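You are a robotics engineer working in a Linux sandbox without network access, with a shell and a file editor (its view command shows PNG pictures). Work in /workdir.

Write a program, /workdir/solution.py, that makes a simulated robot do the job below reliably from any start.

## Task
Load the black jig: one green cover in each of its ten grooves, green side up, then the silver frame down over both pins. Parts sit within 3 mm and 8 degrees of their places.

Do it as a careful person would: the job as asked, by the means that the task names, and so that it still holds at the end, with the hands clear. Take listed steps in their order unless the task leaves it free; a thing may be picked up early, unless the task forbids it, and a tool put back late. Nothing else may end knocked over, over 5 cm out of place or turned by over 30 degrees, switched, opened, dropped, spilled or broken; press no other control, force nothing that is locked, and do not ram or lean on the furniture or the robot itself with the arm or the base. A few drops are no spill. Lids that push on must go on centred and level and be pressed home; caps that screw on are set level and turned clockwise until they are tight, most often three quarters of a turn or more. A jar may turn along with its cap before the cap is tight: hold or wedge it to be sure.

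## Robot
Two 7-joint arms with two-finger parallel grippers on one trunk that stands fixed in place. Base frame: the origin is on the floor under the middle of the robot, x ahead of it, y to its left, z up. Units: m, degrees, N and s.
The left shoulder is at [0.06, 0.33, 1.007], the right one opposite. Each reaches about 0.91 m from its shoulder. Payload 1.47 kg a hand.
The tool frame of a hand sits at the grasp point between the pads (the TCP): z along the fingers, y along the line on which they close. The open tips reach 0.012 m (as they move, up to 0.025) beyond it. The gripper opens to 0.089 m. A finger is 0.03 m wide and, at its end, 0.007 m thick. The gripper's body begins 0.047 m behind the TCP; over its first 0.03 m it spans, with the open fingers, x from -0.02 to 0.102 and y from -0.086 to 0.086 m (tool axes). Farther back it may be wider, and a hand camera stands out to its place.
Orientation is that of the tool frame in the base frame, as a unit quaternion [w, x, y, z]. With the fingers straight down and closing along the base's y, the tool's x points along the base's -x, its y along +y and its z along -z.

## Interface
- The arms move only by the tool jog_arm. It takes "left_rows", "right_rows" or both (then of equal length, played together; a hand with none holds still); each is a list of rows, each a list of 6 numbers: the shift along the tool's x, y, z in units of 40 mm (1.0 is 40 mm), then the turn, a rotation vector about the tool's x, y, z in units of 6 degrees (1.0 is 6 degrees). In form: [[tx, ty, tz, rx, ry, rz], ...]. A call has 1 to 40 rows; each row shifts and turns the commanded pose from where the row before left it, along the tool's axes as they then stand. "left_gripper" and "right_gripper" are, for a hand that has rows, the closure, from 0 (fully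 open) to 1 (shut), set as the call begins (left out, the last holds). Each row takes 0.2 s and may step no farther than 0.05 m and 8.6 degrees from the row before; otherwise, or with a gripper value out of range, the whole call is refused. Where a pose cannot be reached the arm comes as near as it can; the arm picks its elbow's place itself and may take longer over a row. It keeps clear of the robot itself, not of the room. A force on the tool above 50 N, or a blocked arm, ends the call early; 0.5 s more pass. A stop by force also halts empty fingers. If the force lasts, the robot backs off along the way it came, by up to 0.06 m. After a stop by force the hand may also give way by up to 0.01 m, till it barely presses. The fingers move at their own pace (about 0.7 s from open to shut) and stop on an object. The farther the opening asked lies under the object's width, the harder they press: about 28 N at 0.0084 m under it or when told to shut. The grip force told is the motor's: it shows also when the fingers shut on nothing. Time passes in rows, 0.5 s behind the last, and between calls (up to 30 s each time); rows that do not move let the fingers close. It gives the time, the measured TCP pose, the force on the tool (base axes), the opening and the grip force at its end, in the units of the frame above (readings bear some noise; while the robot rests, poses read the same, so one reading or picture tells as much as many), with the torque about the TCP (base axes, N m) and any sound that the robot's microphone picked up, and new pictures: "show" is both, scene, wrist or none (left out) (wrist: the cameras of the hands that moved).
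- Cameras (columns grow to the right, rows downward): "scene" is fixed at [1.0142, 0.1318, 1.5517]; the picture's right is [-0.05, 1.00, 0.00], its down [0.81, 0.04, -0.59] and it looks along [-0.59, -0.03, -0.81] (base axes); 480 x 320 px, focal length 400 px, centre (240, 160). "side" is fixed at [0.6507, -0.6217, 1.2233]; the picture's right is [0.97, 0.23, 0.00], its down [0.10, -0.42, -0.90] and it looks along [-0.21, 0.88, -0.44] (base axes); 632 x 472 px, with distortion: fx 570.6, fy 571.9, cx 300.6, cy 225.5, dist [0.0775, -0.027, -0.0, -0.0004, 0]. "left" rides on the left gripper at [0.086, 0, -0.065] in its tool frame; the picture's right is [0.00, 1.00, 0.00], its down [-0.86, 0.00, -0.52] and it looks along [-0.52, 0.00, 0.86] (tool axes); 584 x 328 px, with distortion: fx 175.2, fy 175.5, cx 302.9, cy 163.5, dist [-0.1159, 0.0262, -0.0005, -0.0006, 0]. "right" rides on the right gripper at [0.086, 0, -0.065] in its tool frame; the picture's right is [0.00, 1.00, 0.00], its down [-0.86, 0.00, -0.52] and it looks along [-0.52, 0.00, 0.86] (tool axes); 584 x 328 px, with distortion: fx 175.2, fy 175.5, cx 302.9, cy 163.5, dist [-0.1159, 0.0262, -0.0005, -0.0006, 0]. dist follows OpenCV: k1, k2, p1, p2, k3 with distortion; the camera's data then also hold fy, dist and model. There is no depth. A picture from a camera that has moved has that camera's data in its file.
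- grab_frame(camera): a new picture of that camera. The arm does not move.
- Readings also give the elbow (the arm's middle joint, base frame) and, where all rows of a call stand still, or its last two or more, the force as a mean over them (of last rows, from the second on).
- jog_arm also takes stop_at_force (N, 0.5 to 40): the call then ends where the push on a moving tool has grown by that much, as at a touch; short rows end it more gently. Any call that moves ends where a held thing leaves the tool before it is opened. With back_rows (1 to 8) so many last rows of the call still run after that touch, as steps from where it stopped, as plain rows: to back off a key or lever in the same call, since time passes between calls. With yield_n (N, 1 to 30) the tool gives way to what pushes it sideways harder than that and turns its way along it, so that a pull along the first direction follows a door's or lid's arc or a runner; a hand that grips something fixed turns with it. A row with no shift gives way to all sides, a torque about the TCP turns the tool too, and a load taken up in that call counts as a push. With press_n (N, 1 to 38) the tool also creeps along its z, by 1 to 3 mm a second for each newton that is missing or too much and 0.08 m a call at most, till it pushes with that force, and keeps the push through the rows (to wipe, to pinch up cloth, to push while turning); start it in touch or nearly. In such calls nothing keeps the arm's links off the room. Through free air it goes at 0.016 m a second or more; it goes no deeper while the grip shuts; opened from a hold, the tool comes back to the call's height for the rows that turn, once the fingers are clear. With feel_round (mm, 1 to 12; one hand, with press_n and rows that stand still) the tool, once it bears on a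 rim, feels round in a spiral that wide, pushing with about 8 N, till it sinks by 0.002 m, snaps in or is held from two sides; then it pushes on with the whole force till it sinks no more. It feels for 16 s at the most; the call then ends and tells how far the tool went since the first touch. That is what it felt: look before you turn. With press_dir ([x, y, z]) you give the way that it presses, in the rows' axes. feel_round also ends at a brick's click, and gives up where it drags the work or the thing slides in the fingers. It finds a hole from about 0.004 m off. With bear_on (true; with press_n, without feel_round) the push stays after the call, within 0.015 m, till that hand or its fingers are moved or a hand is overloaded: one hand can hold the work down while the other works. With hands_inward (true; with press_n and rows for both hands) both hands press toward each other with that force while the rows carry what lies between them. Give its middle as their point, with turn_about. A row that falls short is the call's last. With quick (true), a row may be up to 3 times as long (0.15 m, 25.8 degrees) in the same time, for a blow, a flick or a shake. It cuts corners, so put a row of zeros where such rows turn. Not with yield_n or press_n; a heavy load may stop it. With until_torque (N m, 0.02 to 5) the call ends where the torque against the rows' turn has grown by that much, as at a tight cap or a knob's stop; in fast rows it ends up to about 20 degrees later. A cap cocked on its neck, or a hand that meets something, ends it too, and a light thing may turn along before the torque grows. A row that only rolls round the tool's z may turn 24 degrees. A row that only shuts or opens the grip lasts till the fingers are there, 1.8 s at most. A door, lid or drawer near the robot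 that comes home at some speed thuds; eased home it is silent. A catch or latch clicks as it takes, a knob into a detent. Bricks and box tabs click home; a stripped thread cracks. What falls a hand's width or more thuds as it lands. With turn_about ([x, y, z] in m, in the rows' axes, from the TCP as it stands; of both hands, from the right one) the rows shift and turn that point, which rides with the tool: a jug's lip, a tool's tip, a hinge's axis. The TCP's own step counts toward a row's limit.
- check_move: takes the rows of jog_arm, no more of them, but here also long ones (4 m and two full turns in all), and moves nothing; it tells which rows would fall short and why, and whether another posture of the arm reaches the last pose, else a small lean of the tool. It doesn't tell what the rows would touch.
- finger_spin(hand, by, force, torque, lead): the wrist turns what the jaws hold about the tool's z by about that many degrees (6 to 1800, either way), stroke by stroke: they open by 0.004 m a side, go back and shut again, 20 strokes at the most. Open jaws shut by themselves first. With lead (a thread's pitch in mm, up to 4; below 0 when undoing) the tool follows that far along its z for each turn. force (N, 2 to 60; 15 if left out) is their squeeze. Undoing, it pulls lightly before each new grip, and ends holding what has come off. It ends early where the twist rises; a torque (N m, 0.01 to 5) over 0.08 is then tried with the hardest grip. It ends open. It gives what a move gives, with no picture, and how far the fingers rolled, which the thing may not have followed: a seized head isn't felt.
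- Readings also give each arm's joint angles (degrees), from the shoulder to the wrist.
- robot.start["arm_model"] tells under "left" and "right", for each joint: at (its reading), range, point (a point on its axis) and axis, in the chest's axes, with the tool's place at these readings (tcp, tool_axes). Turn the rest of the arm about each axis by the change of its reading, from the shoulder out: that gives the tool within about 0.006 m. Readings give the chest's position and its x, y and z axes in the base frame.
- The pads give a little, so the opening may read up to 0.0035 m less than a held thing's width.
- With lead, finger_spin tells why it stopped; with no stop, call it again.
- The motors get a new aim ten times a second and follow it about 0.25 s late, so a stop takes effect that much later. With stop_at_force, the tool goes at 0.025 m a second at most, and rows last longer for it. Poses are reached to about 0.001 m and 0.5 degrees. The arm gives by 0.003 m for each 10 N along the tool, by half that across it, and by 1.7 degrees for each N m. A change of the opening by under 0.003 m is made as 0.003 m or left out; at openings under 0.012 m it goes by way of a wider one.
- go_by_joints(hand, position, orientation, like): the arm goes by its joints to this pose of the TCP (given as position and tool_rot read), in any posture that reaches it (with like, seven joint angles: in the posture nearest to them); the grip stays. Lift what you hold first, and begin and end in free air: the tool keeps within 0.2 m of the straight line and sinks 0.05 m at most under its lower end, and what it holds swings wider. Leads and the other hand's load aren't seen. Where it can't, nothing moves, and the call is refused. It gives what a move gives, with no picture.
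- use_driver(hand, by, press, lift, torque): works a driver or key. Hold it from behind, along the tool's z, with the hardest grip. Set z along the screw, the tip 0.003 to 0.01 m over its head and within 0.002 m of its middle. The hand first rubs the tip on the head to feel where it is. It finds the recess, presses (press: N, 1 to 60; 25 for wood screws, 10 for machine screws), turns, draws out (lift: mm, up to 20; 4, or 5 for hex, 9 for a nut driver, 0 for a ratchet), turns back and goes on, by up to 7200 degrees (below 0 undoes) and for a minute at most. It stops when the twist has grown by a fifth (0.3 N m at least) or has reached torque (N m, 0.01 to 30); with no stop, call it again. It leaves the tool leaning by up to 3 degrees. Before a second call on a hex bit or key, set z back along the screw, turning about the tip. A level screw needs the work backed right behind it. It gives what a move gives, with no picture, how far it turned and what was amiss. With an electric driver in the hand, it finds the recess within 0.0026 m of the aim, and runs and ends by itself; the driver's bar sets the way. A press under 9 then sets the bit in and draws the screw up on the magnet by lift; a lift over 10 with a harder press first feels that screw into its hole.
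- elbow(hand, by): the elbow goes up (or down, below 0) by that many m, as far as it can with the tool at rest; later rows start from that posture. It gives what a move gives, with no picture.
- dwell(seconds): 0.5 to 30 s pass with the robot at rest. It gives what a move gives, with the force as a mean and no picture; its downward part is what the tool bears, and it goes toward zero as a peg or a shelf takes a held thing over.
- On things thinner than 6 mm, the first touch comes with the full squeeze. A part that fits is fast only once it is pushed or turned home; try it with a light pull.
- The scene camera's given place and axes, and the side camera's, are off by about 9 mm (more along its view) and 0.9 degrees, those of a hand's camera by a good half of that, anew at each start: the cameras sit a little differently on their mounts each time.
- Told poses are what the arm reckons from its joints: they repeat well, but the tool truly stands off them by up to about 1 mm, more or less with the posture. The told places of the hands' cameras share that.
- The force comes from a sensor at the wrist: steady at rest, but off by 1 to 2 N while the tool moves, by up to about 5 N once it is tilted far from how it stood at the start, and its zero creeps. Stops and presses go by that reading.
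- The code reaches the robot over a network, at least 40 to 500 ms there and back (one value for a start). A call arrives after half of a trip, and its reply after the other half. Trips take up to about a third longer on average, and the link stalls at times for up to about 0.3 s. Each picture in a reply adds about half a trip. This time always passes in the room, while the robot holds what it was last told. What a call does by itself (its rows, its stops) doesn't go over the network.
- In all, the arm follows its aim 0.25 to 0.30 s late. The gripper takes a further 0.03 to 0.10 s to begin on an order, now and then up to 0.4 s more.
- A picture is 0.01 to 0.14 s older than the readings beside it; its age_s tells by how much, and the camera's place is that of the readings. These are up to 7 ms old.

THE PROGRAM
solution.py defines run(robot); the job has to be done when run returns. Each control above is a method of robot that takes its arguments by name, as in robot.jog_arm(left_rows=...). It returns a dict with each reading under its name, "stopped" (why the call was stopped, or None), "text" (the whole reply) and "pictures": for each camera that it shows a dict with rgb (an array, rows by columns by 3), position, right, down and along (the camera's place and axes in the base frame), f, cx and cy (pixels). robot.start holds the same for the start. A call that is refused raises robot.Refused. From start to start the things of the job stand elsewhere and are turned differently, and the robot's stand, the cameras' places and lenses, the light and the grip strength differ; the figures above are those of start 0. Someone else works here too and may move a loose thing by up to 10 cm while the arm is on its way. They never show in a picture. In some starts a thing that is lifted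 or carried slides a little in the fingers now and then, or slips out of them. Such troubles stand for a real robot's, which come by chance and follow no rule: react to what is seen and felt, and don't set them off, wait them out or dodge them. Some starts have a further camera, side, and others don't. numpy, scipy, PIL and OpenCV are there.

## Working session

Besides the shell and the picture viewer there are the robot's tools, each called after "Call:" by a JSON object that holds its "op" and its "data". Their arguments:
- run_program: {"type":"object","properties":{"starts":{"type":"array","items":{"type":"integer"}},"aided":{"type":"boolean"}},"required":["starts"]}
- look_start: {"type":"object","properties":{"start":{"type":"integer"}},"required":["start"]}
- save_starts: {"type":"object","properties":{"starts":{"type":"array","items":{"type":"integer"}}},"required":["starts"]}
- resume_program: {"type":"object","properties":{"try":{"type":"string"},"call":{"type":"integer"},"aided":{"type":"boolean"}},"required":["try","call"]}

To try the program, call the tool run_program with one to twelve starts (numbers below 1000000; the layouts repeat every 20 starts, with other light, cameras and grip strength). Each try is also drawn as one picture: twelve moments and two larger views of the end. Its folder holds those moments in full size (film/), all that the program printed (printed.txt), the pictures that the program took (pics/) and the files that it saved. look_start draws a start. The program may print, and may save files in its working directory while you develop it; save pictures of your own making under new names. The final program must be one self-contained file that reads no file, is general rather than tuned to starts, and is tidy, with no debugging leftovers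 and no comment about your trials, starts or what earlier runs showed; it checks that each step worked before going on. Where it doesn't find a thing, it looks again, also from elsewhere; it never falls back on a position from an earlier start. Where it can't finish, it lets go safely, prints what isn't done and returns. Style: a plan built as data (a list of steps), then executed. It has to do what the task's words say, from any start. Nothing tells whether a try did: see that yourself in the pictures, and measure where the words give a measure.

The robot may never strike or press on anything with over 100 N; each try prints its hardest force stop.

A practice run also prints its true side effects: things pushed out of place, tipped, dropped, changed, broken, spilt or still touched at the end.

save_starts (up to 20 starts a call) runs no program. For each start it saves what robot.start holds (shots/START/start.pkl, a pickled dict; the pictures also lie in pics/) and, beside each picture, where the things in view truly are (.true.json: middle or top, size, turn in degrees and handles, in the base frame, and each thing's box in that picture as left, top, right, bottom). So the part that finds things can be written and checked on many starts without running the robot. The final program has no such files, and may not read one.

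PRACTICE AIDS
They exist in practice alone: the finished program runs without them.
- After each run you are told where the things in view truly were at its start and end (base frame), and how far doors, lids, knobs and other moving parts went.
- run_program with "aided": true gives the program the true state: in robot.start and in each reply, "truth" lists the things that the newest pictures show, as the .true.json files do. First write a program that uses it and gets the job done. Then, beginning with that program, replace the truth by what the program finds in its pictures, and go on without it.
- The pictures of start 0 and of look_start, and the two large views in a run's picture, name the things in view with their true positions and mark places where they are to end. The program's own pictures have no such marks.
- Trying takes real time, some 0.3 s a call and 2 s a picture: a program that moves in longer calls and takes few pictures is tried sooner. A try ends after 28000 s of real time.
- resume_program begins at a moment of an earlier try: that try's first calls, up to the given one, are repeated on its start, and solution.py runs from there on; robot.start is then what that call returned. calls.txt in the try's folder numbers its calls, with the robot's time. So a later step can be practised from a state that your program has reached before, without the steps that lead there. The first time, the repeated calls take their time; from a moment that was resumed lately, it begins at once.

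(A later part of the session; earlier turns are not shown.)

```bash
cd /workdir; python3 -c "
from PIL import Image
import pickle,numpy as np
W=Image.new('RGB',(632*3,472*4))
for i,s in enumerate(range(12)): W.paste(Image.open(f'shots/{s}/pics/000_side.png').resize((632,472)),((i%3)*632,(i//3)*472))
W.save('pics/all_side.png')
im=Image.open('shots/0/pics/000_side.png').crop((280,200,580,430)).resize((1500,1150),Image.LANCZOS); im.save('pics/z0.png')
for s in range(20):
    d=pickle.load(open(f'shots/{s}/start.pkl','rb'))
    p=d['pictures']['side']; q=d['pictures']['scene'];print(s,p['position'],p['f'],p['rgb'].shape,'|',q['position'],q['f'],q['rgb'].shape,q.get('dist'))
"

```

```text
0 [ 0.6507 -0.6217  1.2233] 570.6 (472, 632, 3) | [1.0142 0.1318 1.5517] 400.5 (320, 480, 3) None
1 [ 0.7251 -0.7928  1.1249] 596.2 (472, 632, 3) | [0.6884 0.7135 1.3478] 439.6 (320, 480, 3) None
2 [ 1.2443 -0.8677  1.3108] 650.4 (472, 632, 3) | [0.6364 0.4775 1.5451] 439.6 (320, 480, 3) None
3 [ 0.7559 -0.6311  1.2097] 572.9 (472, 632, 3) | [1.3129 0.6119 1.6672] 439.6 (320, 480, 3) None
4 [0.0345 0.5947 1.0586] 650.4 (472, 632, 3) | [ 0.9368 -0.4629  1.4603] 340.1 (320, 480, 3) None
5 [ 0.1248 -0.683   1.1287] 650.4 (472, 632, 3) | [ 0.798  -0.5156  1.5051] 351.3 (320, 480, 3) None
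6 [ 1.0129 -0.5705  1.1095] 576.0 (472, 632, 3) | [ 1.0876 -0.132   1.5158] 336.5 (320, 480, 3) None
7 [ 0.2196 -0.8106  1.1545] 650.4 (472, 632, 3) | [ 0.7926 -0.637   1.4655] 352.7 (320, 480, 3) None
8 [ 0.6371 -0.543   1.2241] 552.8 (472, 632, 3) | [0.7509 0.6312 1.5371] 412.1 (320, 480, 3) None
9 [ 0.7571 -0.6497  1.0679] 599.0 (472, 632, 3) | [0.9945 0.459  1.5055] 439.6 (320, 480, 3) None
10 [0.7321 0.7573 1.1751] 650.4 (472, 632, 3) | [ 0.7185 -0.5943  1.4332] 369.2 (320, 480, 3) None
11 [0.9967 0.6255 1.0671] 650.4 (472, 632, 3) | [0.7401 0.4165 1.5689] 404.8 (320, 480, 3) None
12 [ 0.9445 -1.1203  1.1169] 650.4 (472, 632, 3) | [0.9612 0.317  1.4504] 398.0 (320, 480, 3) None
13 [0.0843 0.7601 1.2382] 650.4 (472, 632, 3) | [ 0.9519 -0.2376  1.519 ] 318.4 (320, 480, 3) None
14 [ 0.9647 -0.5777  1.2492] 543.0 (472, 632, 3) | [1.0616 0.2711 1.5594] 439.6 (320, 480, 3) None
15 [ 0.8649 -0.5761  1.1627] 598.6 (472, 632, 3) | [0.866  0.4599 1.399 ] 386.6 (320, 480, 3) None
16 [0.8442 0.5951 1.0749] 650.4 (472, 632, 3) | [ 0.7783 -0.4612  1.5853] 340.9 (320, 480, 3) None
17 [ 0.5486 -0.662   1.2008] 619.5 (472, 632, 3) | [0.8826 0.4653 1.568 ] 426.9 (320, 480, 3) None
18 [ 0.7021 -0.7074  1.2327] 568.2 (472, 632, 3) | [1.0095 0.2468 1.5754] 386.5 (320, 480, 3) None
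19 [1.1749 0.5743 1.0925] 650.4 (472, 632, 3) | [ 0.9709 -0.106   1.6018] 364.2 (320, 480, 3) None
```

View /workdir/pics/all_side.png

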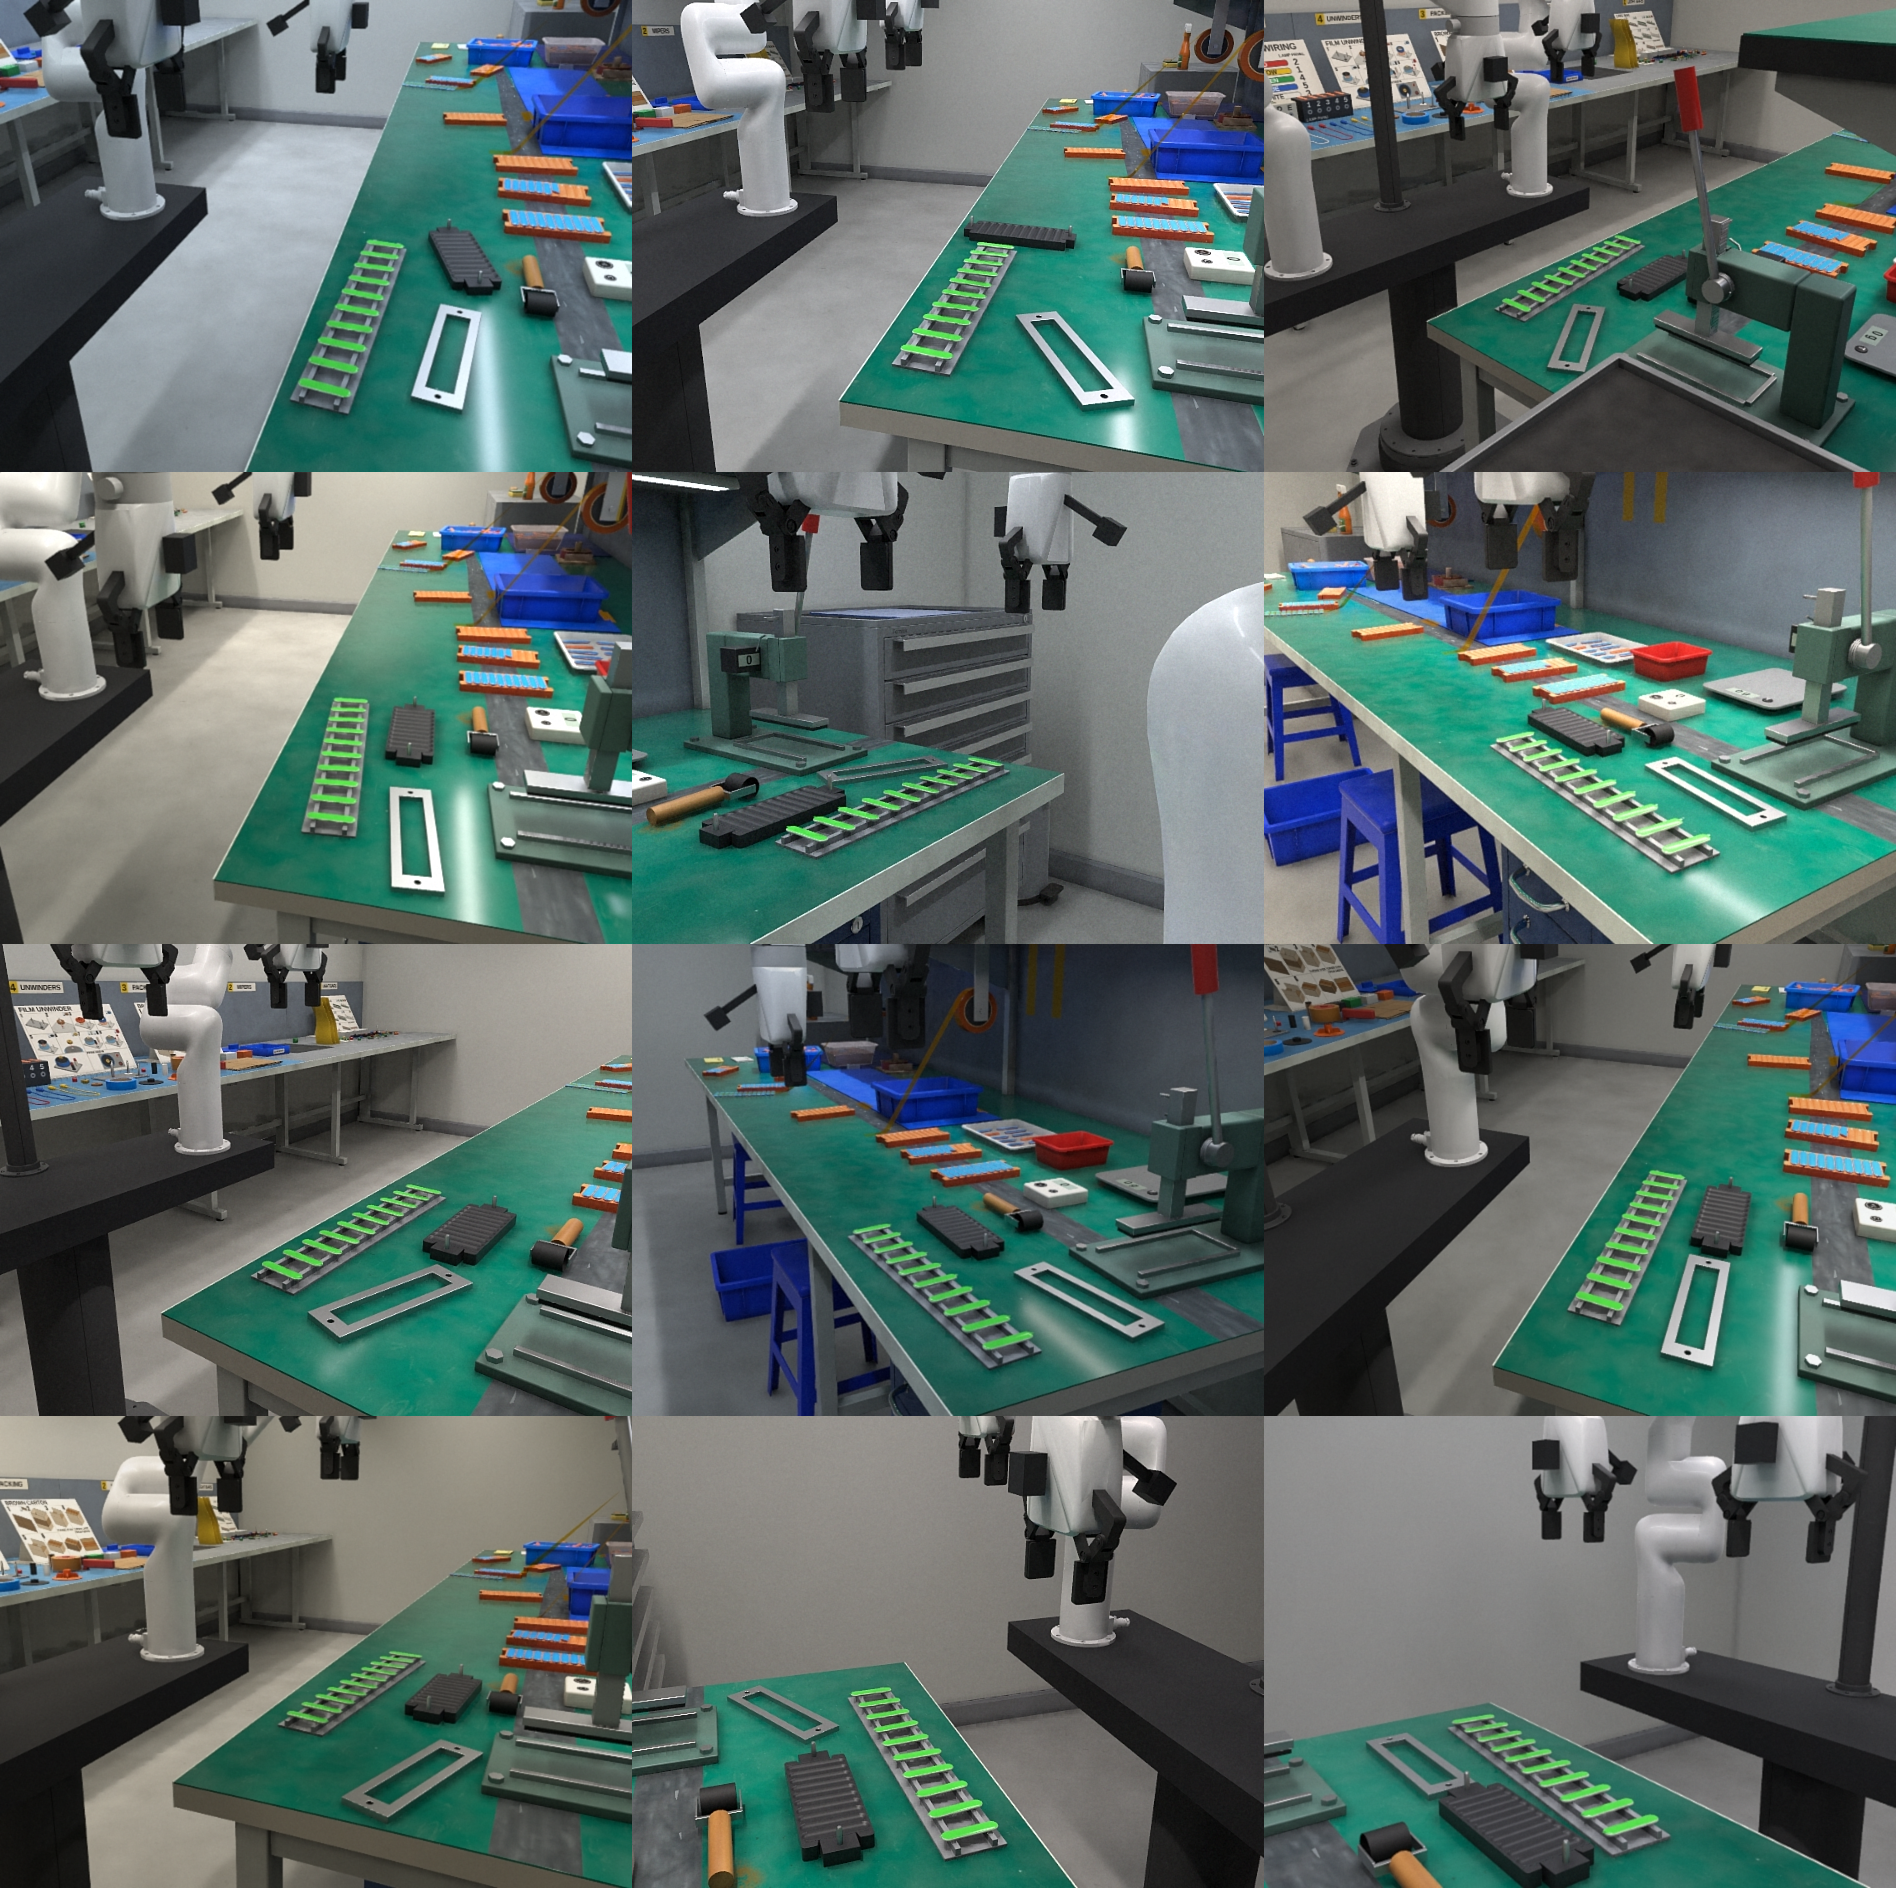

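View /workdir/pics/z0.png

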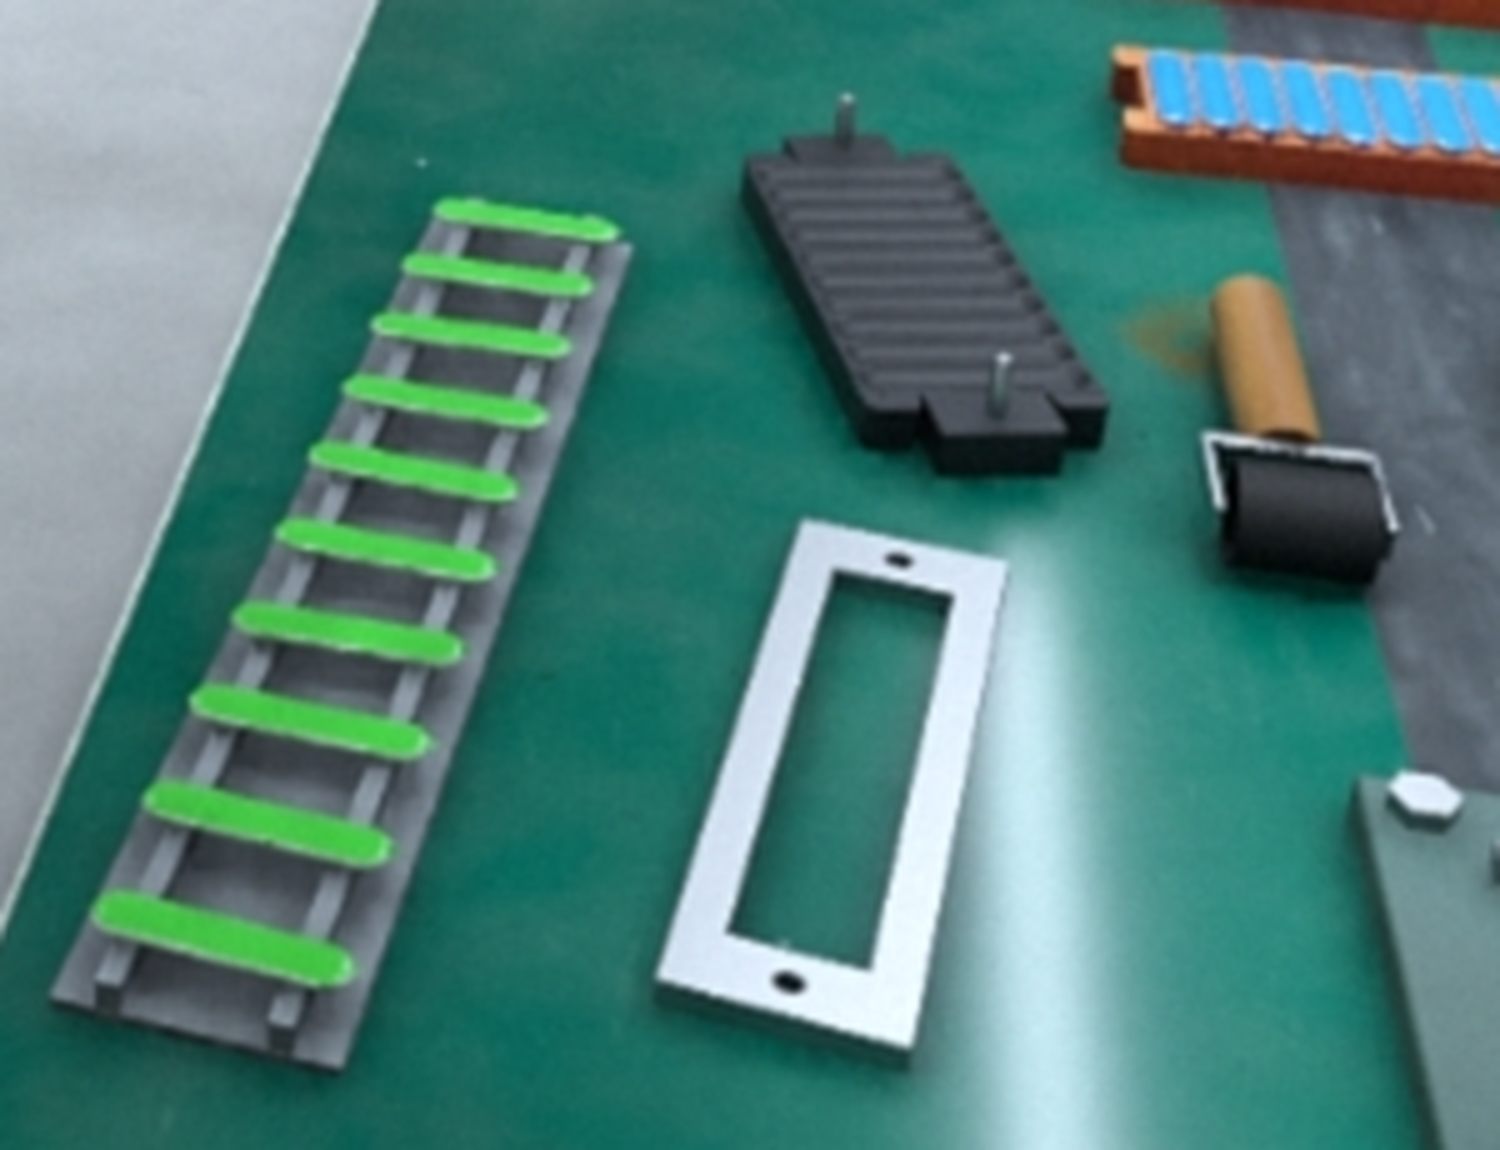

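```bash
cd /workdir; ls runs runs/*/ runs/*/pics; python3 -c "
from PIL import Image
im=Image.open('runs/002_start1/pics/000_scene.png').resize((1440,960),Image.LANCZOS); im.save('pics/z1.png')
im=Image.open('shots/10/pics/000_side.png').crop((70,250,390,472)).resize((1600,1110),Image.LANCZOS); im.save('pics/z0.png')
"

```

```text
runs:
002_start1

runs/002_start1/:
pics

runs/002_start1/pics:
000_left.json
000_left.png
000_right.json
000_right.png
000_scene.json
000_scene.png
000_side.json
000_side.png
```

View /workdir/pics/z1.png

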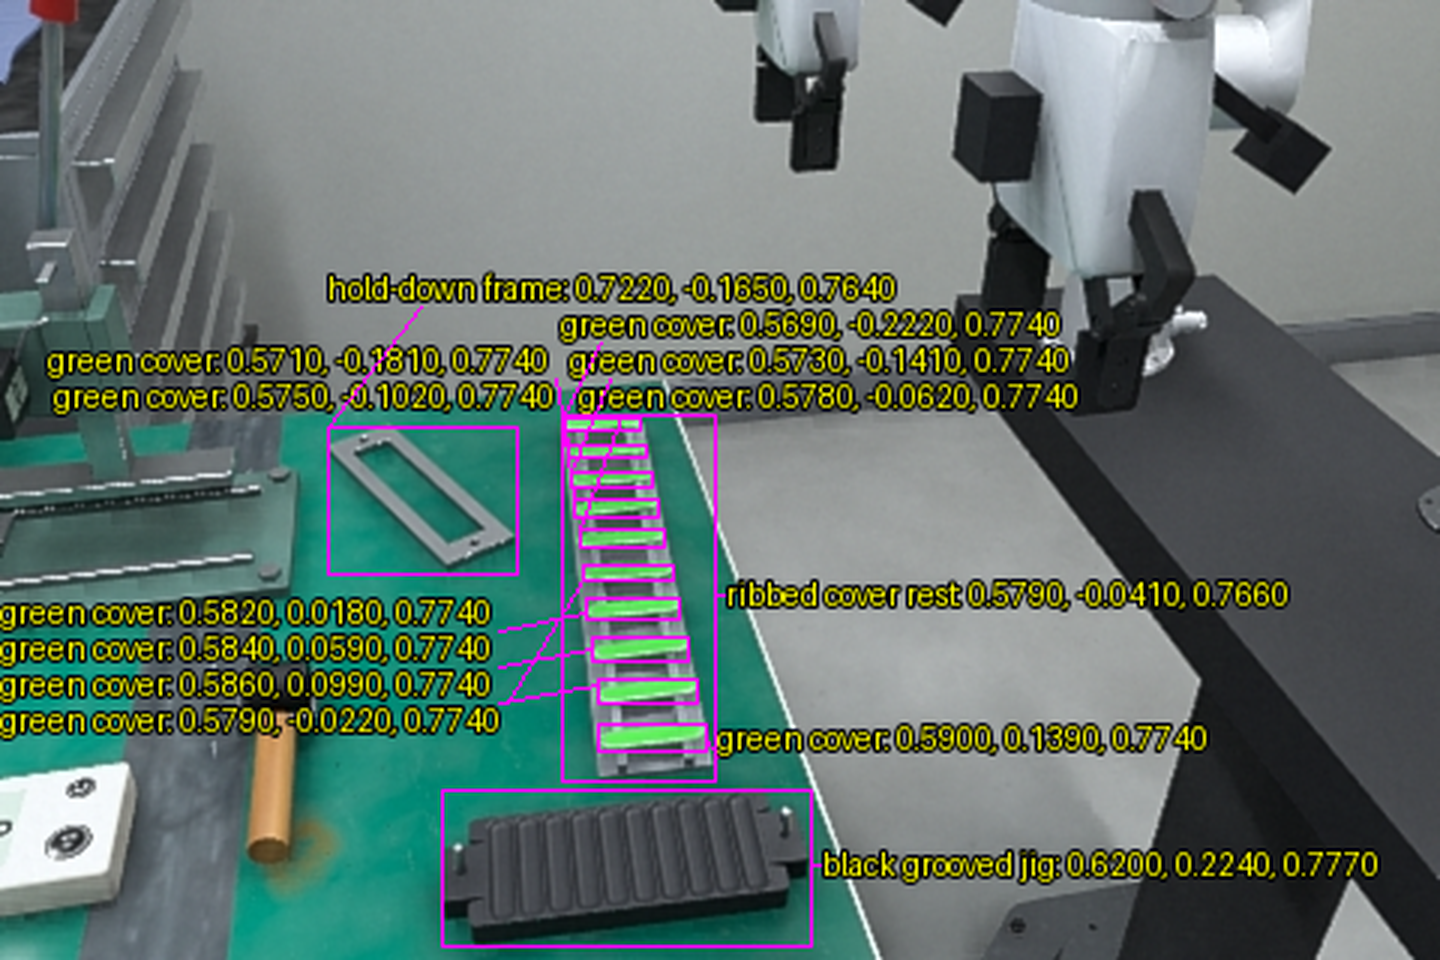

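View /workdir/pics/z0.png

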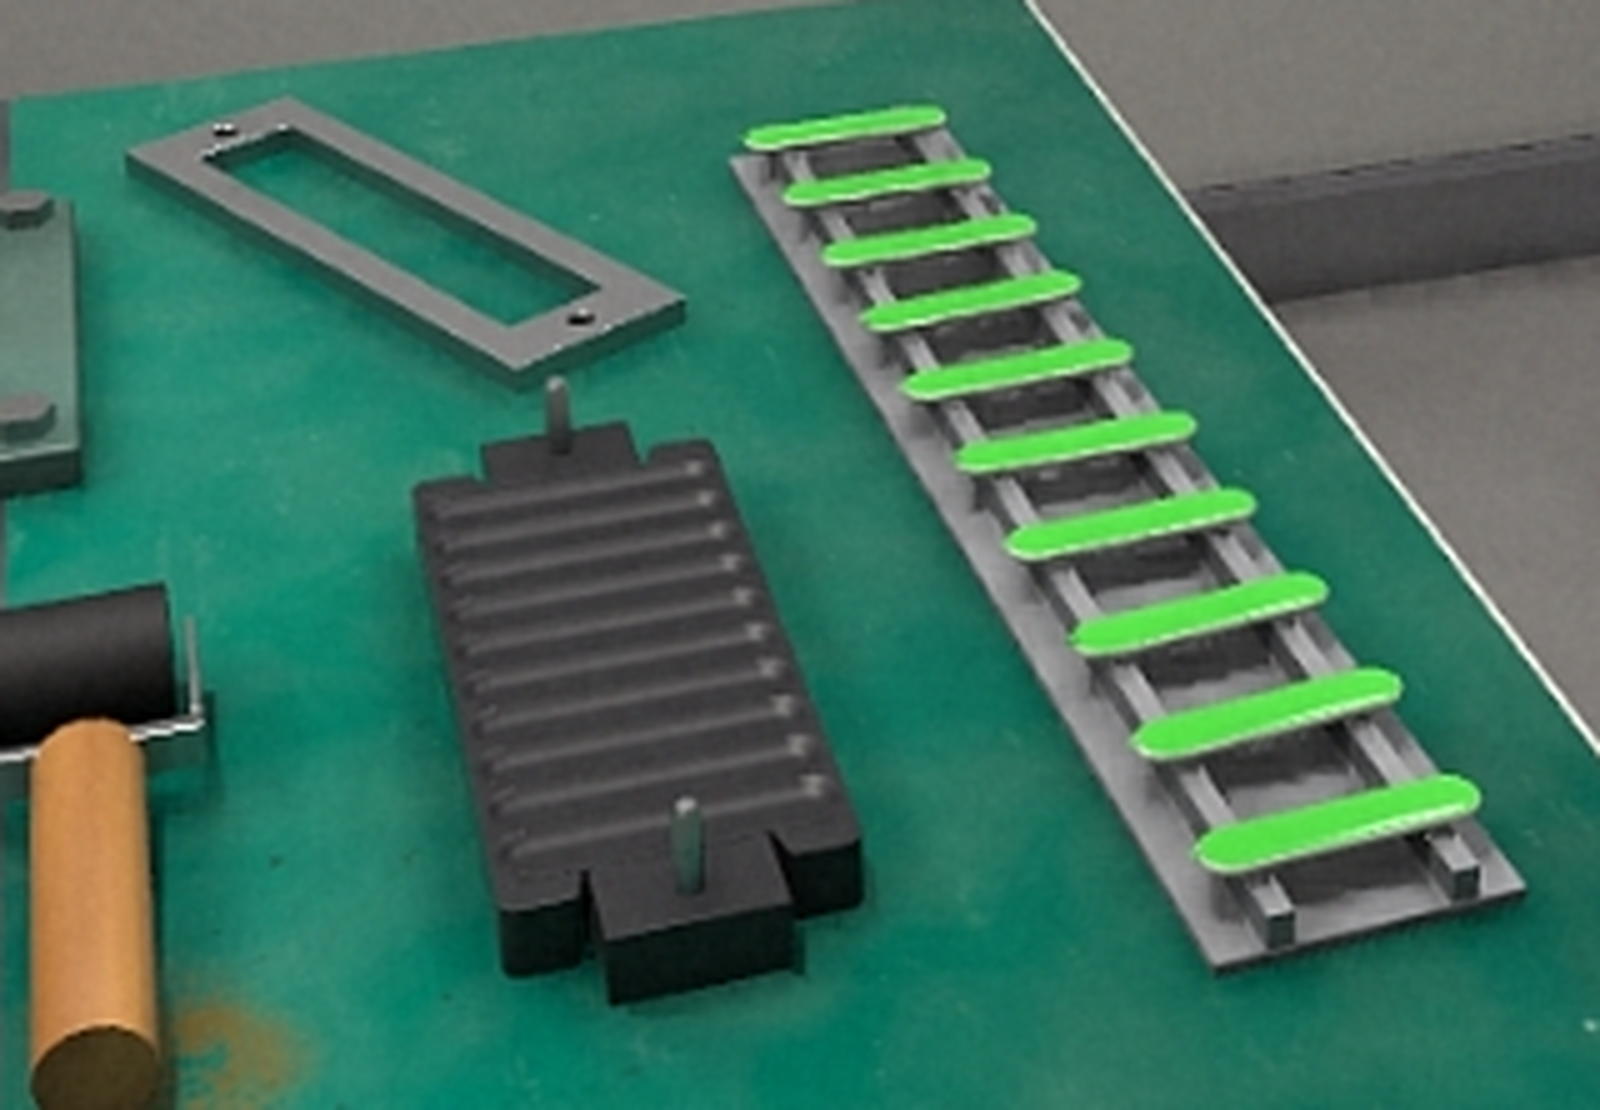

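```bash
cd /workdir; cat > lib0.py <<'E'
import numpy as np, pickle, os
from scipy.spatial.transform import Rotation as Rot
def rot_of(q): return Rot.from_quat([q[1],q[2],q[3],q[0]]).as_matrix()
def down(yaw, tilt=0.0):
    return Rot.from_euler('z',yaw,degrees=True).as_matrix()@np.diag([-1.,1,-1])@Rot.from_euler('y',tilt,degrees=True).as_matrix()
class Arm:
    def __init__(s,robot,hand):
        s.r=robot; s.h=hand; s.last=robot.start; s.sync(); s.log=[]
    def meas(s): return np.array(s.last[s.h+'_position']), rot_of(s.last[s.h+'_tool_rot'])
    def sync(s): s.p,s.R=s.meas()
    def rows(s,p,R,step=0.035,turn=7):
        rv=Rot.from_matrix(s.R.T@R).as_rotvec()
        n=int(max(1,np.ceil(np.linalg.norm(p-s.p)/step),np.ceil(np.degrees(np.linalg.norm(rv))/turn)))
        out=[];Rk=s.R
        for k in range(n):
            out.append(list(Rk.T@(p-s.p)/n/0.04)+list(np.degrees(rv)/n/6)); Rk=Rk@Rot.from_rotvec(rv/n).as_matrix()
        return out
    def go(s,p,R=None,step=0.035,grip=None,hold=0,**kw):
        p=np.array(p,float); R=s.R if R is None else R
        rows=s.rows(p,R,step)+[[0]*6]*hold
        a={s.h+'_rows':[[float(x) for x in r] for r in rows]}
        if grip is not None: a[s.h+'_gripper']=float(grip)
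        s.last=s.r.jog_arm(**a,**kw); s.p,s.R=p,R
        mp,mR=s.meas()
        print(s.h,'t',s.last['time_s'],'go',np.round(p,4),'err mm',np.round((mp-p)*1e3,2),'deg',np.round(np.degrees(Rot.from_matrix(mR@R.T).as_rotvec()),2),'F',s.last[s.h+'_ft_force'],'w',s.last[s.h+'_gripper_width'],s.last[s.h+'_grasp_force'],s.last['stopped'])
        if s.last['stopped']: s.sync()
        return s.last
    def pic(s,tag='',cam=None):
        cam=cam or s.h
        r=s.r.grab_frame(camera=cam)
        s.log.append(dict(tag=tag,hand=s.h,cam=cam,pic=r['pictures'][cam],p=s.meas()[0],R=s.meas()[1],w=s.last[s.h+'_gripper_width'],truth=r.get('truth')))
        return r
E
cat > body.py <<'E'
def run(robot):
    print(os.getcwd(), os.listdir('.'))
    T=robot.start['truth']
    print(type(T), T if not isinstance(T,list) else T[:2])
    things=T if isinstance(T,list) else T['things']
    jig=[t for t in things if t['name']=='black grooved jig'][0]
    cov=[t for t in things if t['name']=='green cover']
    L=Arm(robot,'left')
    c=np.array(jig['centre']); yaw=(jig['yaw']+90+90)%180-90
    for z in (0.92,0.86,0.83):
        L.go([c[0],c[1],z],down(yaw),hold=2)
        r=L.pic(f'jig{z}')
    print(r['text']); print(r.keys())
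    u=np.array([np.cos(np.radians(yaw)),np.sin(np.radians(yaw)),0])
    L.go(np.array([c[0],c[1],0.815])+0.05*u,down(yaw),hold=2);L.pic('jigfar')
    L.go(np.array([c[0],c[1],0.815]),down(yaw),hold=2,grip=0.72);L.pic('jig')
    L.go(np.array([c[0],c[1],0.83]),down(yaw-90),hold=2);L.pic('jigalong')
    L.go(np.array([c[0],c[1],0.86]),down(yaw),hold=2)
    k=cov[1]; c=np.array(k['centre'])
    L.go([c[0],c[1],0.86],down(k['yaw']),hold=2);L.pic('cov')
    L.go([c[0],c[1],0.81],down(k['yaw']),hold=2);L.pic('cov');L.pic('s','side')
    for g in (0,0.3,0.6,0.7,0.75,0.8,0.85,0.9,1.0):
        L.go([c[0],c[1],0.86],grip=g,hold=4); L.pic(f'g{g}')
    print(L.last['text'])
    pickle.dump(L.log,open('log.pkl','wb'))
E
cat lib0.py body.py > solution.py
```

```text
(no output)
```

Call:
{"op": "run_program", "data": {"starts": [2], "aided": true}}

```text
start 2: the program ran to its end; ended at 46 s after 36 calls; force stops 0; side effects: none; picture: runs/003_start2/film.png
truly, at the start (base frame, m): black grooved jig middle [0.65, 0.08, 0.777], turned -90.0 degrees; green cover middle [0.51, 0.171, 0.774], turned 5.0 degrees; green cover middle [0.512, 0.131, 0.774], turned 7.0 degrees; green cover middle [0.515, 0.091, 0.774], turned 7.0 degrees; green cover middle [0.52, 0.05, 0.774], turned 5.0 degrees; green cover middle [0.523, 0.01, 0.774], turned 3.0 degrees; green cover middle [0.527, -0.03, 0.774], turned 5.0 degrees; green cover middle [0.53, -0.07, 0.774], turned 8.0 degrees; green cover middle [0.533, -0.109, 0.774], turned 5.0 degrees; green cover middle [0.537, -0.149, 0.774], turned 3.0 degrees; green cover middle [0.541, -0.189, 0.774], turned 3.0 degrees; hold-down frame middle [0.674, -0.18, 0.764], turned -60.0 degrees; ribbed cover rest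 middle [0.525, -0.01, 0.766], turned -85.0 degrees; press lever middle [0.859, -0.17, 1.078], turned to -0.0 degrees (shut 0.0, open 80.0)
truly, at the end (base frame, m): black grooved jig middle [0.65, 0.08, 0.777], turned -90.0 degrees; green cover middle [0.51, 0.171, 0.774], turned 5.0 degrees; green cover middle [0.512, 0.131, 0.774], turned 7.0 degrees; green cover middle [0.515, 0.091, 0.774], turned 7.0 degrees; green cover middle [0.52, 0.05, 0.774], turned 5.0 degrees; green cover middle [0.523, 0.01, 0.774], turned 3.0 degrees; green cover middle [0.527, -0.03, 0.774], turned 5.0 degrees; green cover middle [0.53, -0.07, 0.774], turned 8.0 degrees; green cover middle [0.533, -0.109, 0.774], turned 5.0 degrees; green cover middle [0.537, -0.149, 0.774], turned 3.0 degrees; green cover middle [0.541, -0.189, 0.774], turned 3.0 degrees; hold-down frame middle [0.674, -0.18, 0.764], turned -60.0 degrees; ribbed cover rest middle [0.525, -0.01, 0.766], turned -85.0 degrees; roller wheel middle [0.76, 0.05, 0.775], turned to 0.4 degrees (shut 0.0, open 360.0); hand roller middle [0.76, 0.112, 0.772], turned -90.0 degrees; clear key middle [0.86, 0.128, 0.786], slid to -0.0 (shut 0.0, open 0.002)
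truly, parts that move: press lever turns from 0 (shut) to 80 (open) degrees: -0 at the start, -0 to -0 on the way, -0 at the end; roller wheel turns from 0 (shut) to 360 (open) degrees: 0.4 at the start, 0.4 to 0.4 on the way, 0.4 at the end; clear key slides from 0 (shut) to 2 (open) mm: -0 at the start, -0 to -0 on the way, -0 at the end; plus-one key slides from 0 (shut) to 2 (open) mm: -0 at the start, -0 to -0 on the way, -0 at the end
1 -0.25 38.56] F [1.0, 0.7, 0.4] w 0.0248 0.0 None
left t 18.6 go [0.65 0.08 0.86] err mm [-1.5  0.3 -5.9] deg [-0.12 -0.23 38.28] F [0.1, 0.1, 0.0] w 0.0248 0.0 None
left t 20.8 go [0.512 0.131 0.86 ] err mm [ -3.2 -96.   -6.7] deg [-0.09 -0.47 38.28] F [0.2, 0.1, 0.0] w 0.0248 0.1 None
left t 22.9 go [0.512 0.131 0.81 ] err mm [ -3.1 -96.3  -6.9] deg [-0.09 -0.47 38.28] F [0.0, -0.1, 0.1] w 0.0248 0.0 None
left t 25.8 go [0.512 0.131 0.86 ] err mm [ -3.2 -96.4  -7.1] deg [-0.11 -0.12 38.39] F [0.2, -0.1, -0.1] w 0.0883 0.2 None
left t 28.5 go [0.512 0.131 0.86 ] err mm [ -3.3 -96.4  -7. ] deg [ 1.000e-02 -2.300e-01  3.839e+01] F [0.1, 0.0, -0.1] w 0.0624 0.1 None
left t 30.9 go [0.512 0.131 0.86 ] err mm [ -3.3 -96.4  -7.1] deg [ 1.000e-02 -2.300e-01  3.839e+01] F [0.0, -0.1, -0.1] w 0.0356 0.0 None
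left t 33.4 go [0.512 0.131 0.86 ] err mm [ -3.3 -96.4  -7. ] deg [ 1.000e-02 -2.300e-01  3.839e+01] F [0.1, 0.0, 0.0] w 0.0265 0.1 None
left t 35.8 go [0.512 0.131 0.86 ] err mm [ -3.2 -96.4  -7.1] deg [ 1.000e-02 -2.300e-01  3.839e+01] F [0.2, 0.0, -0.1] w 0.0224 0.0 None
left t 38.3 go [0.512 0.131 0.86 ] err mm [ -3.2 -96.4  -7.1] deg [ 1.000e-02 -2.300e-01  3.839e+01] F [0.1, 0.0, -0.2] w 0.0176 0.0 None
left t 40.8 go [0.512 0.131 0.86 ] err mm [ -3.3 -96.4  -7.1] deg [ 1.000e-02 -2.300e-01  3.839e+01] F [0.0, -0.1, 0.0] w 0.0136 0.0 None
left t 43.2 go [0.512 0.131 0.86 ] err mm [ -3.3 -96.4  -7.1] deg [ 1.000e-02 -2.300e-01  3.839e+01] F [0.2, 0.0, 0.0] w 0.0092 0.1 None
left t 45.7 go [0.512 0.131 0.86 ] err mm [ -3.3 -96.4  -7.1] deg [ 1.000e-02 -2.300e-01  3.839e+01] F [0.0, 0.0, 0.1] w 0.0 20.7 None
time_s: 45.7
left_position: [0.5087, 0.0346, 0.8529]
left_tool_rot: [0.002, -0.386, 0.923, 0.0]
left_ft_force: [0.0, 0.0, 0.1]
left_mean force: [0.11, -0.02, 0.0]
left_moment: [-0.02, 0.0, 0.0]
left_gripper_width: 0.0
left_grasp_force: 20.7
left_joint angles: [-27.3, 88.0, 101.9, 104.0, -85.3, 101.1, -57.3]
left_elbow: [0.3429, 0.4189, 1.0282]
right_position: [0.4345, -0.1611, 1.0622]
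right_tool_rot: [0.001, 0.001, 1.0, 0.0]
right_ft_force: [-0.3, 0.0, -0.3]
right_mean force: [-0.26, 0.0, -0.17]
right_moment: [-0.01, -0.03, 0.01]
right_gripper_width: 0.0888
right_grasp_force: 0.1
right_joint angles: [85.3, -23.2, -50.3, 114.8, -18.0, 81.0, -139.7]
right_elbow: [0.0929, -0.418, 1.2889]
left joints allow a turn about the tool's z of: [110.0, -230.0]
chest position: [0.0001, -0.0001, 1.0068]
chest axes: [[1.0, 0.0, 0.0], [0.0, 1.0, 0.0], [0.0, 0.0, 1.0]]
```

```bash
cd /workdir; ls runs/003_start2 runs/003_start2/pics; head -c 5000 runs/003_start2/printed.txt; head -20 runs/003_start2/calls.txt | cut -c1-300
```

```text
runs/003_start2:
calls.txt
film
film.png
log.pkl
pics
printed.txt
solution.py

runs/003_start2/pics:
000_left.json
000_left.png
000_right.json
000_right.png
000_scene.json
000_scene.png
000_side.json
000_side.png
002_left.json
002_left.png
005_left.json
005_left.png
007_left.json
007_left.png
009_left.json
009_left.png
012_left.json
012_left.png
014_left.json
014_left.png
018_left.json
018_left.png
020_left.json
020_left.png
021_side.json
021_side.png
024_left.json
024_left.png
026_left.json
026_left.png
029_left.json
029_left.png
031_left.json
031_left.png
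034_left.json
034_left.png
036_left.json
036_left.png
038_left.json
038_left.png
041_left.json
041_left.png
043_left.json
043_left.png
/workdir/runs/003_start2 ['.link', 'solution.py', 'printed.txt', 'pics']
<class 'list'> [{'name': 'black grooved jig', 'centre': [0.65, 0.08, 0.777], 'size': [0.196, 0.072, 0.035], 'yaw': -90.0, 'tilt': 0, 'foot_top_z': [0.76, 0.795]}, {'name': 'green cover', 'centre': [0.51, 0.171, 0.774], 'size': [0.062, 0.013, 0.005], 'yaw': 5.0, 'tilt': 0, 'foot_top_z': [0.772, 0.777]}]
left t 3.3 go [0.65 0.08 0.92] err mm [ 0.4  0.7 -0.3] deg [0. 0. 0.] F [0.1, -0.1, 0.1] w 0.0888 0.0 None
left t 5.4 go [0.65 0.08 0.86] err mm [ 0.7  0.6 -0.7] deg [0. 0. 0.] F [-0.2, 0.1, 0.2] w 0.0888 0.1 None
left t 7.3 go [0.65 0.08 0.83] err mm [ 0.6  0.6 -0.1] deg [0. 0. 0.] F [0.0, 0.0, 0.0] w 0.0888 0.0 None
taken
dict_keys(['stopped', 'text', 'taken', 'truth', 'pictures'])
left t 9.3 go [0.7   0.08  0.815] err mm [-0.1  0.3 -0.2] deg [0. 0. 0.] F [0.1, 0.0, 0.3] w 0.0888 0.1 None
left t 11.4 go [0.65  0.08  0.815] err mm [ 0.2  0.8 -0.8] deg [-0.11  0.    0.11] F [0.0, 0.3, 0.1] w 0.0248 0.1 None
left t 14.3 go [0.65 0.08 0.83] err mm [ 0.6  2.6 -5.5] deg [-0.41 -0.25 38.56] F [1.0, 0.7, 0.4] w 0.0248 0.0 None
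left t 18.6 go [0.65 0.08 0.86] err mm [-1.5  0.3 -5.9] deg [-0.12 -0.23 38.28] F [0.1, 0.1, 0.0] w 0.0248 0.0 None
left t 20.8 go [0.512 0.131 0.86 ] err mm [ -3.2 -96.   -6.7] deg [-0.09 -0.47 38.28] F [0.2, 0.1, 0.0] w 0.0248 0.1 None
left t 22.9 go [0.512 0.131 0.81 ] err mm [ -3.1 -96.3  -6.9] deg [-0.09 -0.47 38.28] F [0.0, -0.1, 0.1] w 0.0248 0.0 None
left t 25.8 go [0.512 0.131 0.86 ] err mm [ -3.2 -96.4  -7.1] deg [-0.11 -0.12 38.39] F [0.2, -0.1, -0.1] w 0.0883 0.2 None
left t 28.5 go [0.512 0.131 0.86 ] err mm [ -3.3 -96.4  -7. ] deg [ 1.000e-02 -2.300e-01  3.839e+01] F [0.1, 0.0, -0.1] w 0.0624 0.1 None
left t 30.9 go [0.512 0.131 0.86 ] err mm [ -3.3 -96.4  -7.1] deg [ 1.000e-02 -2.300e-01  3.839e+01] F [0.0, -0.1, -0.1] w 0.0356 0.0 None
left t 33.4 go [0.512 0.131 0.86 ] err mm [ -3.3 -96.4  -7. ] deg [ 1.000e-02 -2.300e-01  3.839e+01] F [0.1, 0.0, 0.0] w 0.0265 0.1 None
left t 35.8 go [0.512 0.131 0.86 ] err mm [ -3.2 -96.4  -7.1] deg [ 1.000e-02 -2.300e-01  3.839e+01] F [0.2, 0.0, -0.1] w 0.0224 0.0 None
left t 38.3 go [0.512 0.131 0.86 ] err mm [ -3.2 -96.4  -7.1] deg [ 1.000e-02 -2.300e-01  3.839e+01] F [0.1, 0.0, -0.2] w 0.0176 0.0 None
left t 40.8 go [0.512 0.131 0.86 ] err mm [ -3.3 -96.4  -7.1] deg [ 1.000e-02 -2.300e-01  3.839e+01] F [0.0, -0.1, 0.0] w 0.0136 0.0 None
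left t 43.2 go [0.512 0.131 0.86 ] err mm [ -3.3 -96.4  -7.1] deg [ 1.000e-02 -2.300e-01  3.839e+01] F [0.2, 0.0, 0.0] w 0.0092 0.1 None
left t 45.7 go [0.512 0.131 0.86 ] err mm [ -3.3 -96.4  -7.1] deg [ 1.000e-02 -2.300e-01  3.839e+01] F [0.0, 0.0, 0.1] w 0.0 20.7 None
time_s: 45.7
left_position: [0.5087, 0.0346, 0.8529]
left_tool_rot: [0.002, -0.386, 0.923, 0.0]
left_ft_force: [0.0, 0.0, 0.1]
left_mean force: [0.11, -0.02, 0.0]
left_moment: [-0.02, 0.0, 0.0]
left_gripper_width: 0.0
left_grasp_force: 20.7
left_joint angles: [-27.3, 88.0, 101.9, 104.0, -85.3, 101.1, -57.3]
left_elbow: [0.3429, 0.4189, 1.0282]
right_position: [0.4345, -0.1611, 1.0622]
right_tool_rot: [0.001, 0.001, 1.0, 0.0]
right_ft_force: [-0.3, 0.0, -0.3]
right_mean force: [-0.26, 0.0, -0.17]
right_moment: [-0.01, -0.03, 0.01]
right_gripper_width: 0.0888
right_grasp_force: 0.1
right_joint angles: [85.3, -23.2, -50.3, 114.8, -18.0, 81.0, -139.7]
right_elbow: [0.0929, -0.418, 1.2889]
left joints allow a turn about the tool's z of: [110.0, -230.0]
chest position: [0.0001, -0.0001, 1.0068]
chest axes: [[1.0, 0.0, 0.0], [0.0, 1.0, 0.0], [0.0, 0.0, 1.0]]
1 3.3 s jog_arm
2 3.6 s grab_frame
3 5.4 s jog_arm
4 5.7 s grab_frame
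5 7.3 s jog_arm
6 7.6 s grab_frame
7 9.3 s jog_arm
8 9.6 s grab_frame
9 11.4 s jog_arm
10 11.7 s grab_frame
11 14.3 s jog_arm
12 14.6 s grab_frame
13 18.6 s jog_arm
14 20.8 s jog_arm
15 21.1 s grab_frame
16 22.9 s jog_arm
17 23.2 s grab_frame
18 23.6 s grab_frame
19 25.8 s jog_arm
20 26.1 s grab_frame
```

View /workdir/runs/003_start2/film.png

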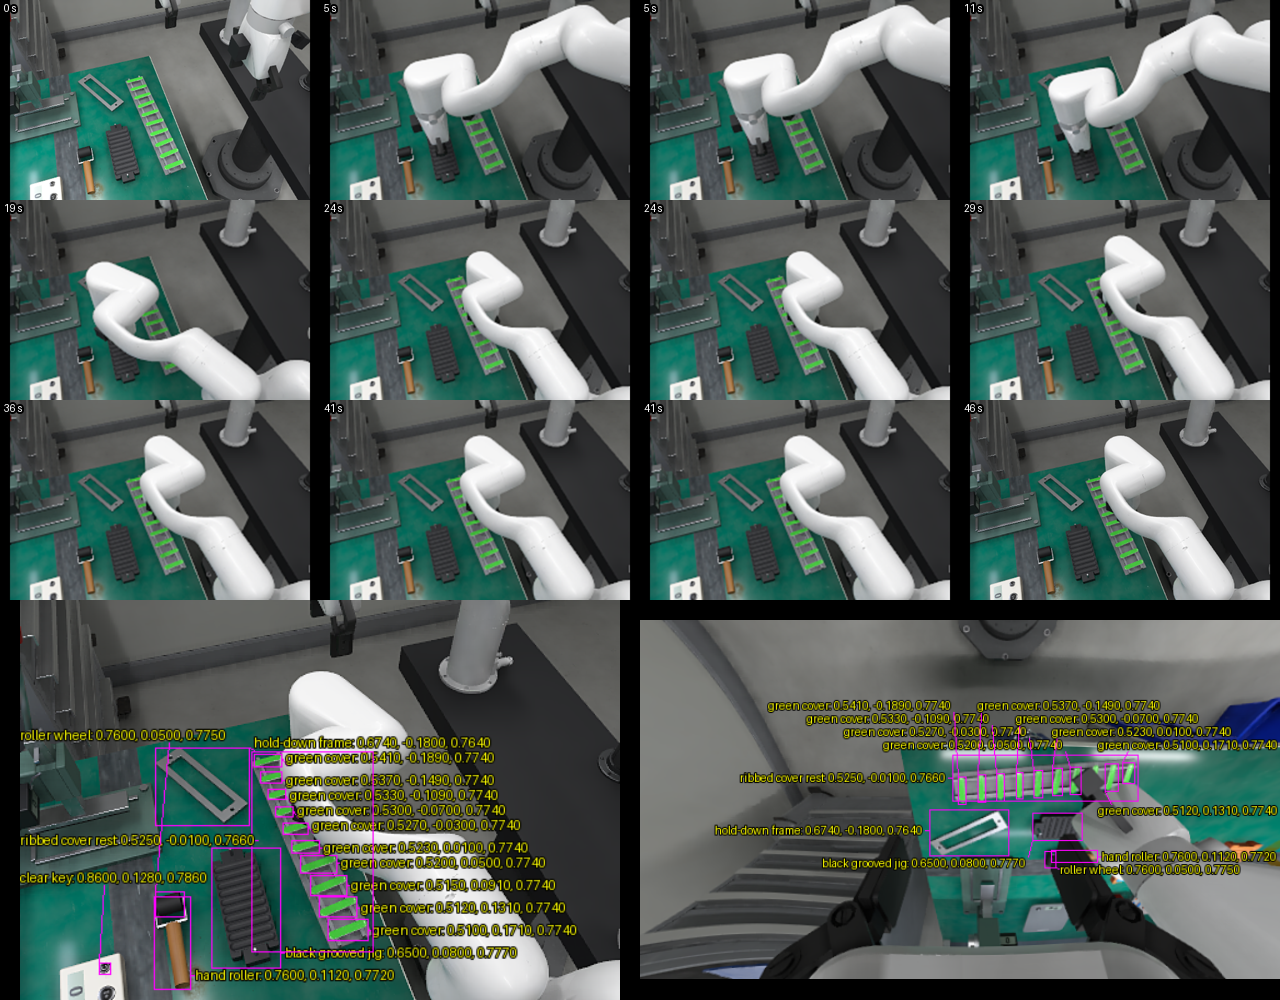

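```bash
cd /workdir; cat > mont.py <<'E'
import sys
from PIL import Image
def mont(files,out,cols=2,scale=1.6,crop=None):
    ims=[Image.open(f).convert('RGB') for f in files]
    if crop: ims=[i.crop(crop) for i in ims]
    w,h=[int(x*scale) for x in ims[0].size]
    W=Image.new('RGB',(w*cols,h*((len(ims)+cols-1)//cols)))
    for k,i in enumerate(ims): W.paste(i.resize((w,h),Image.BICUBIC),((k%cols)*w,(k//cols)*h))
    W.save(out)
E
python3 -c "
from mont import *
d='runs/003_start2/pics/'
mont([d+f'{n:03d}_left.png' for n in (2,5,7,9,12,14,18,20)],'pics/m.png')
"
```

```text
(no output)
```

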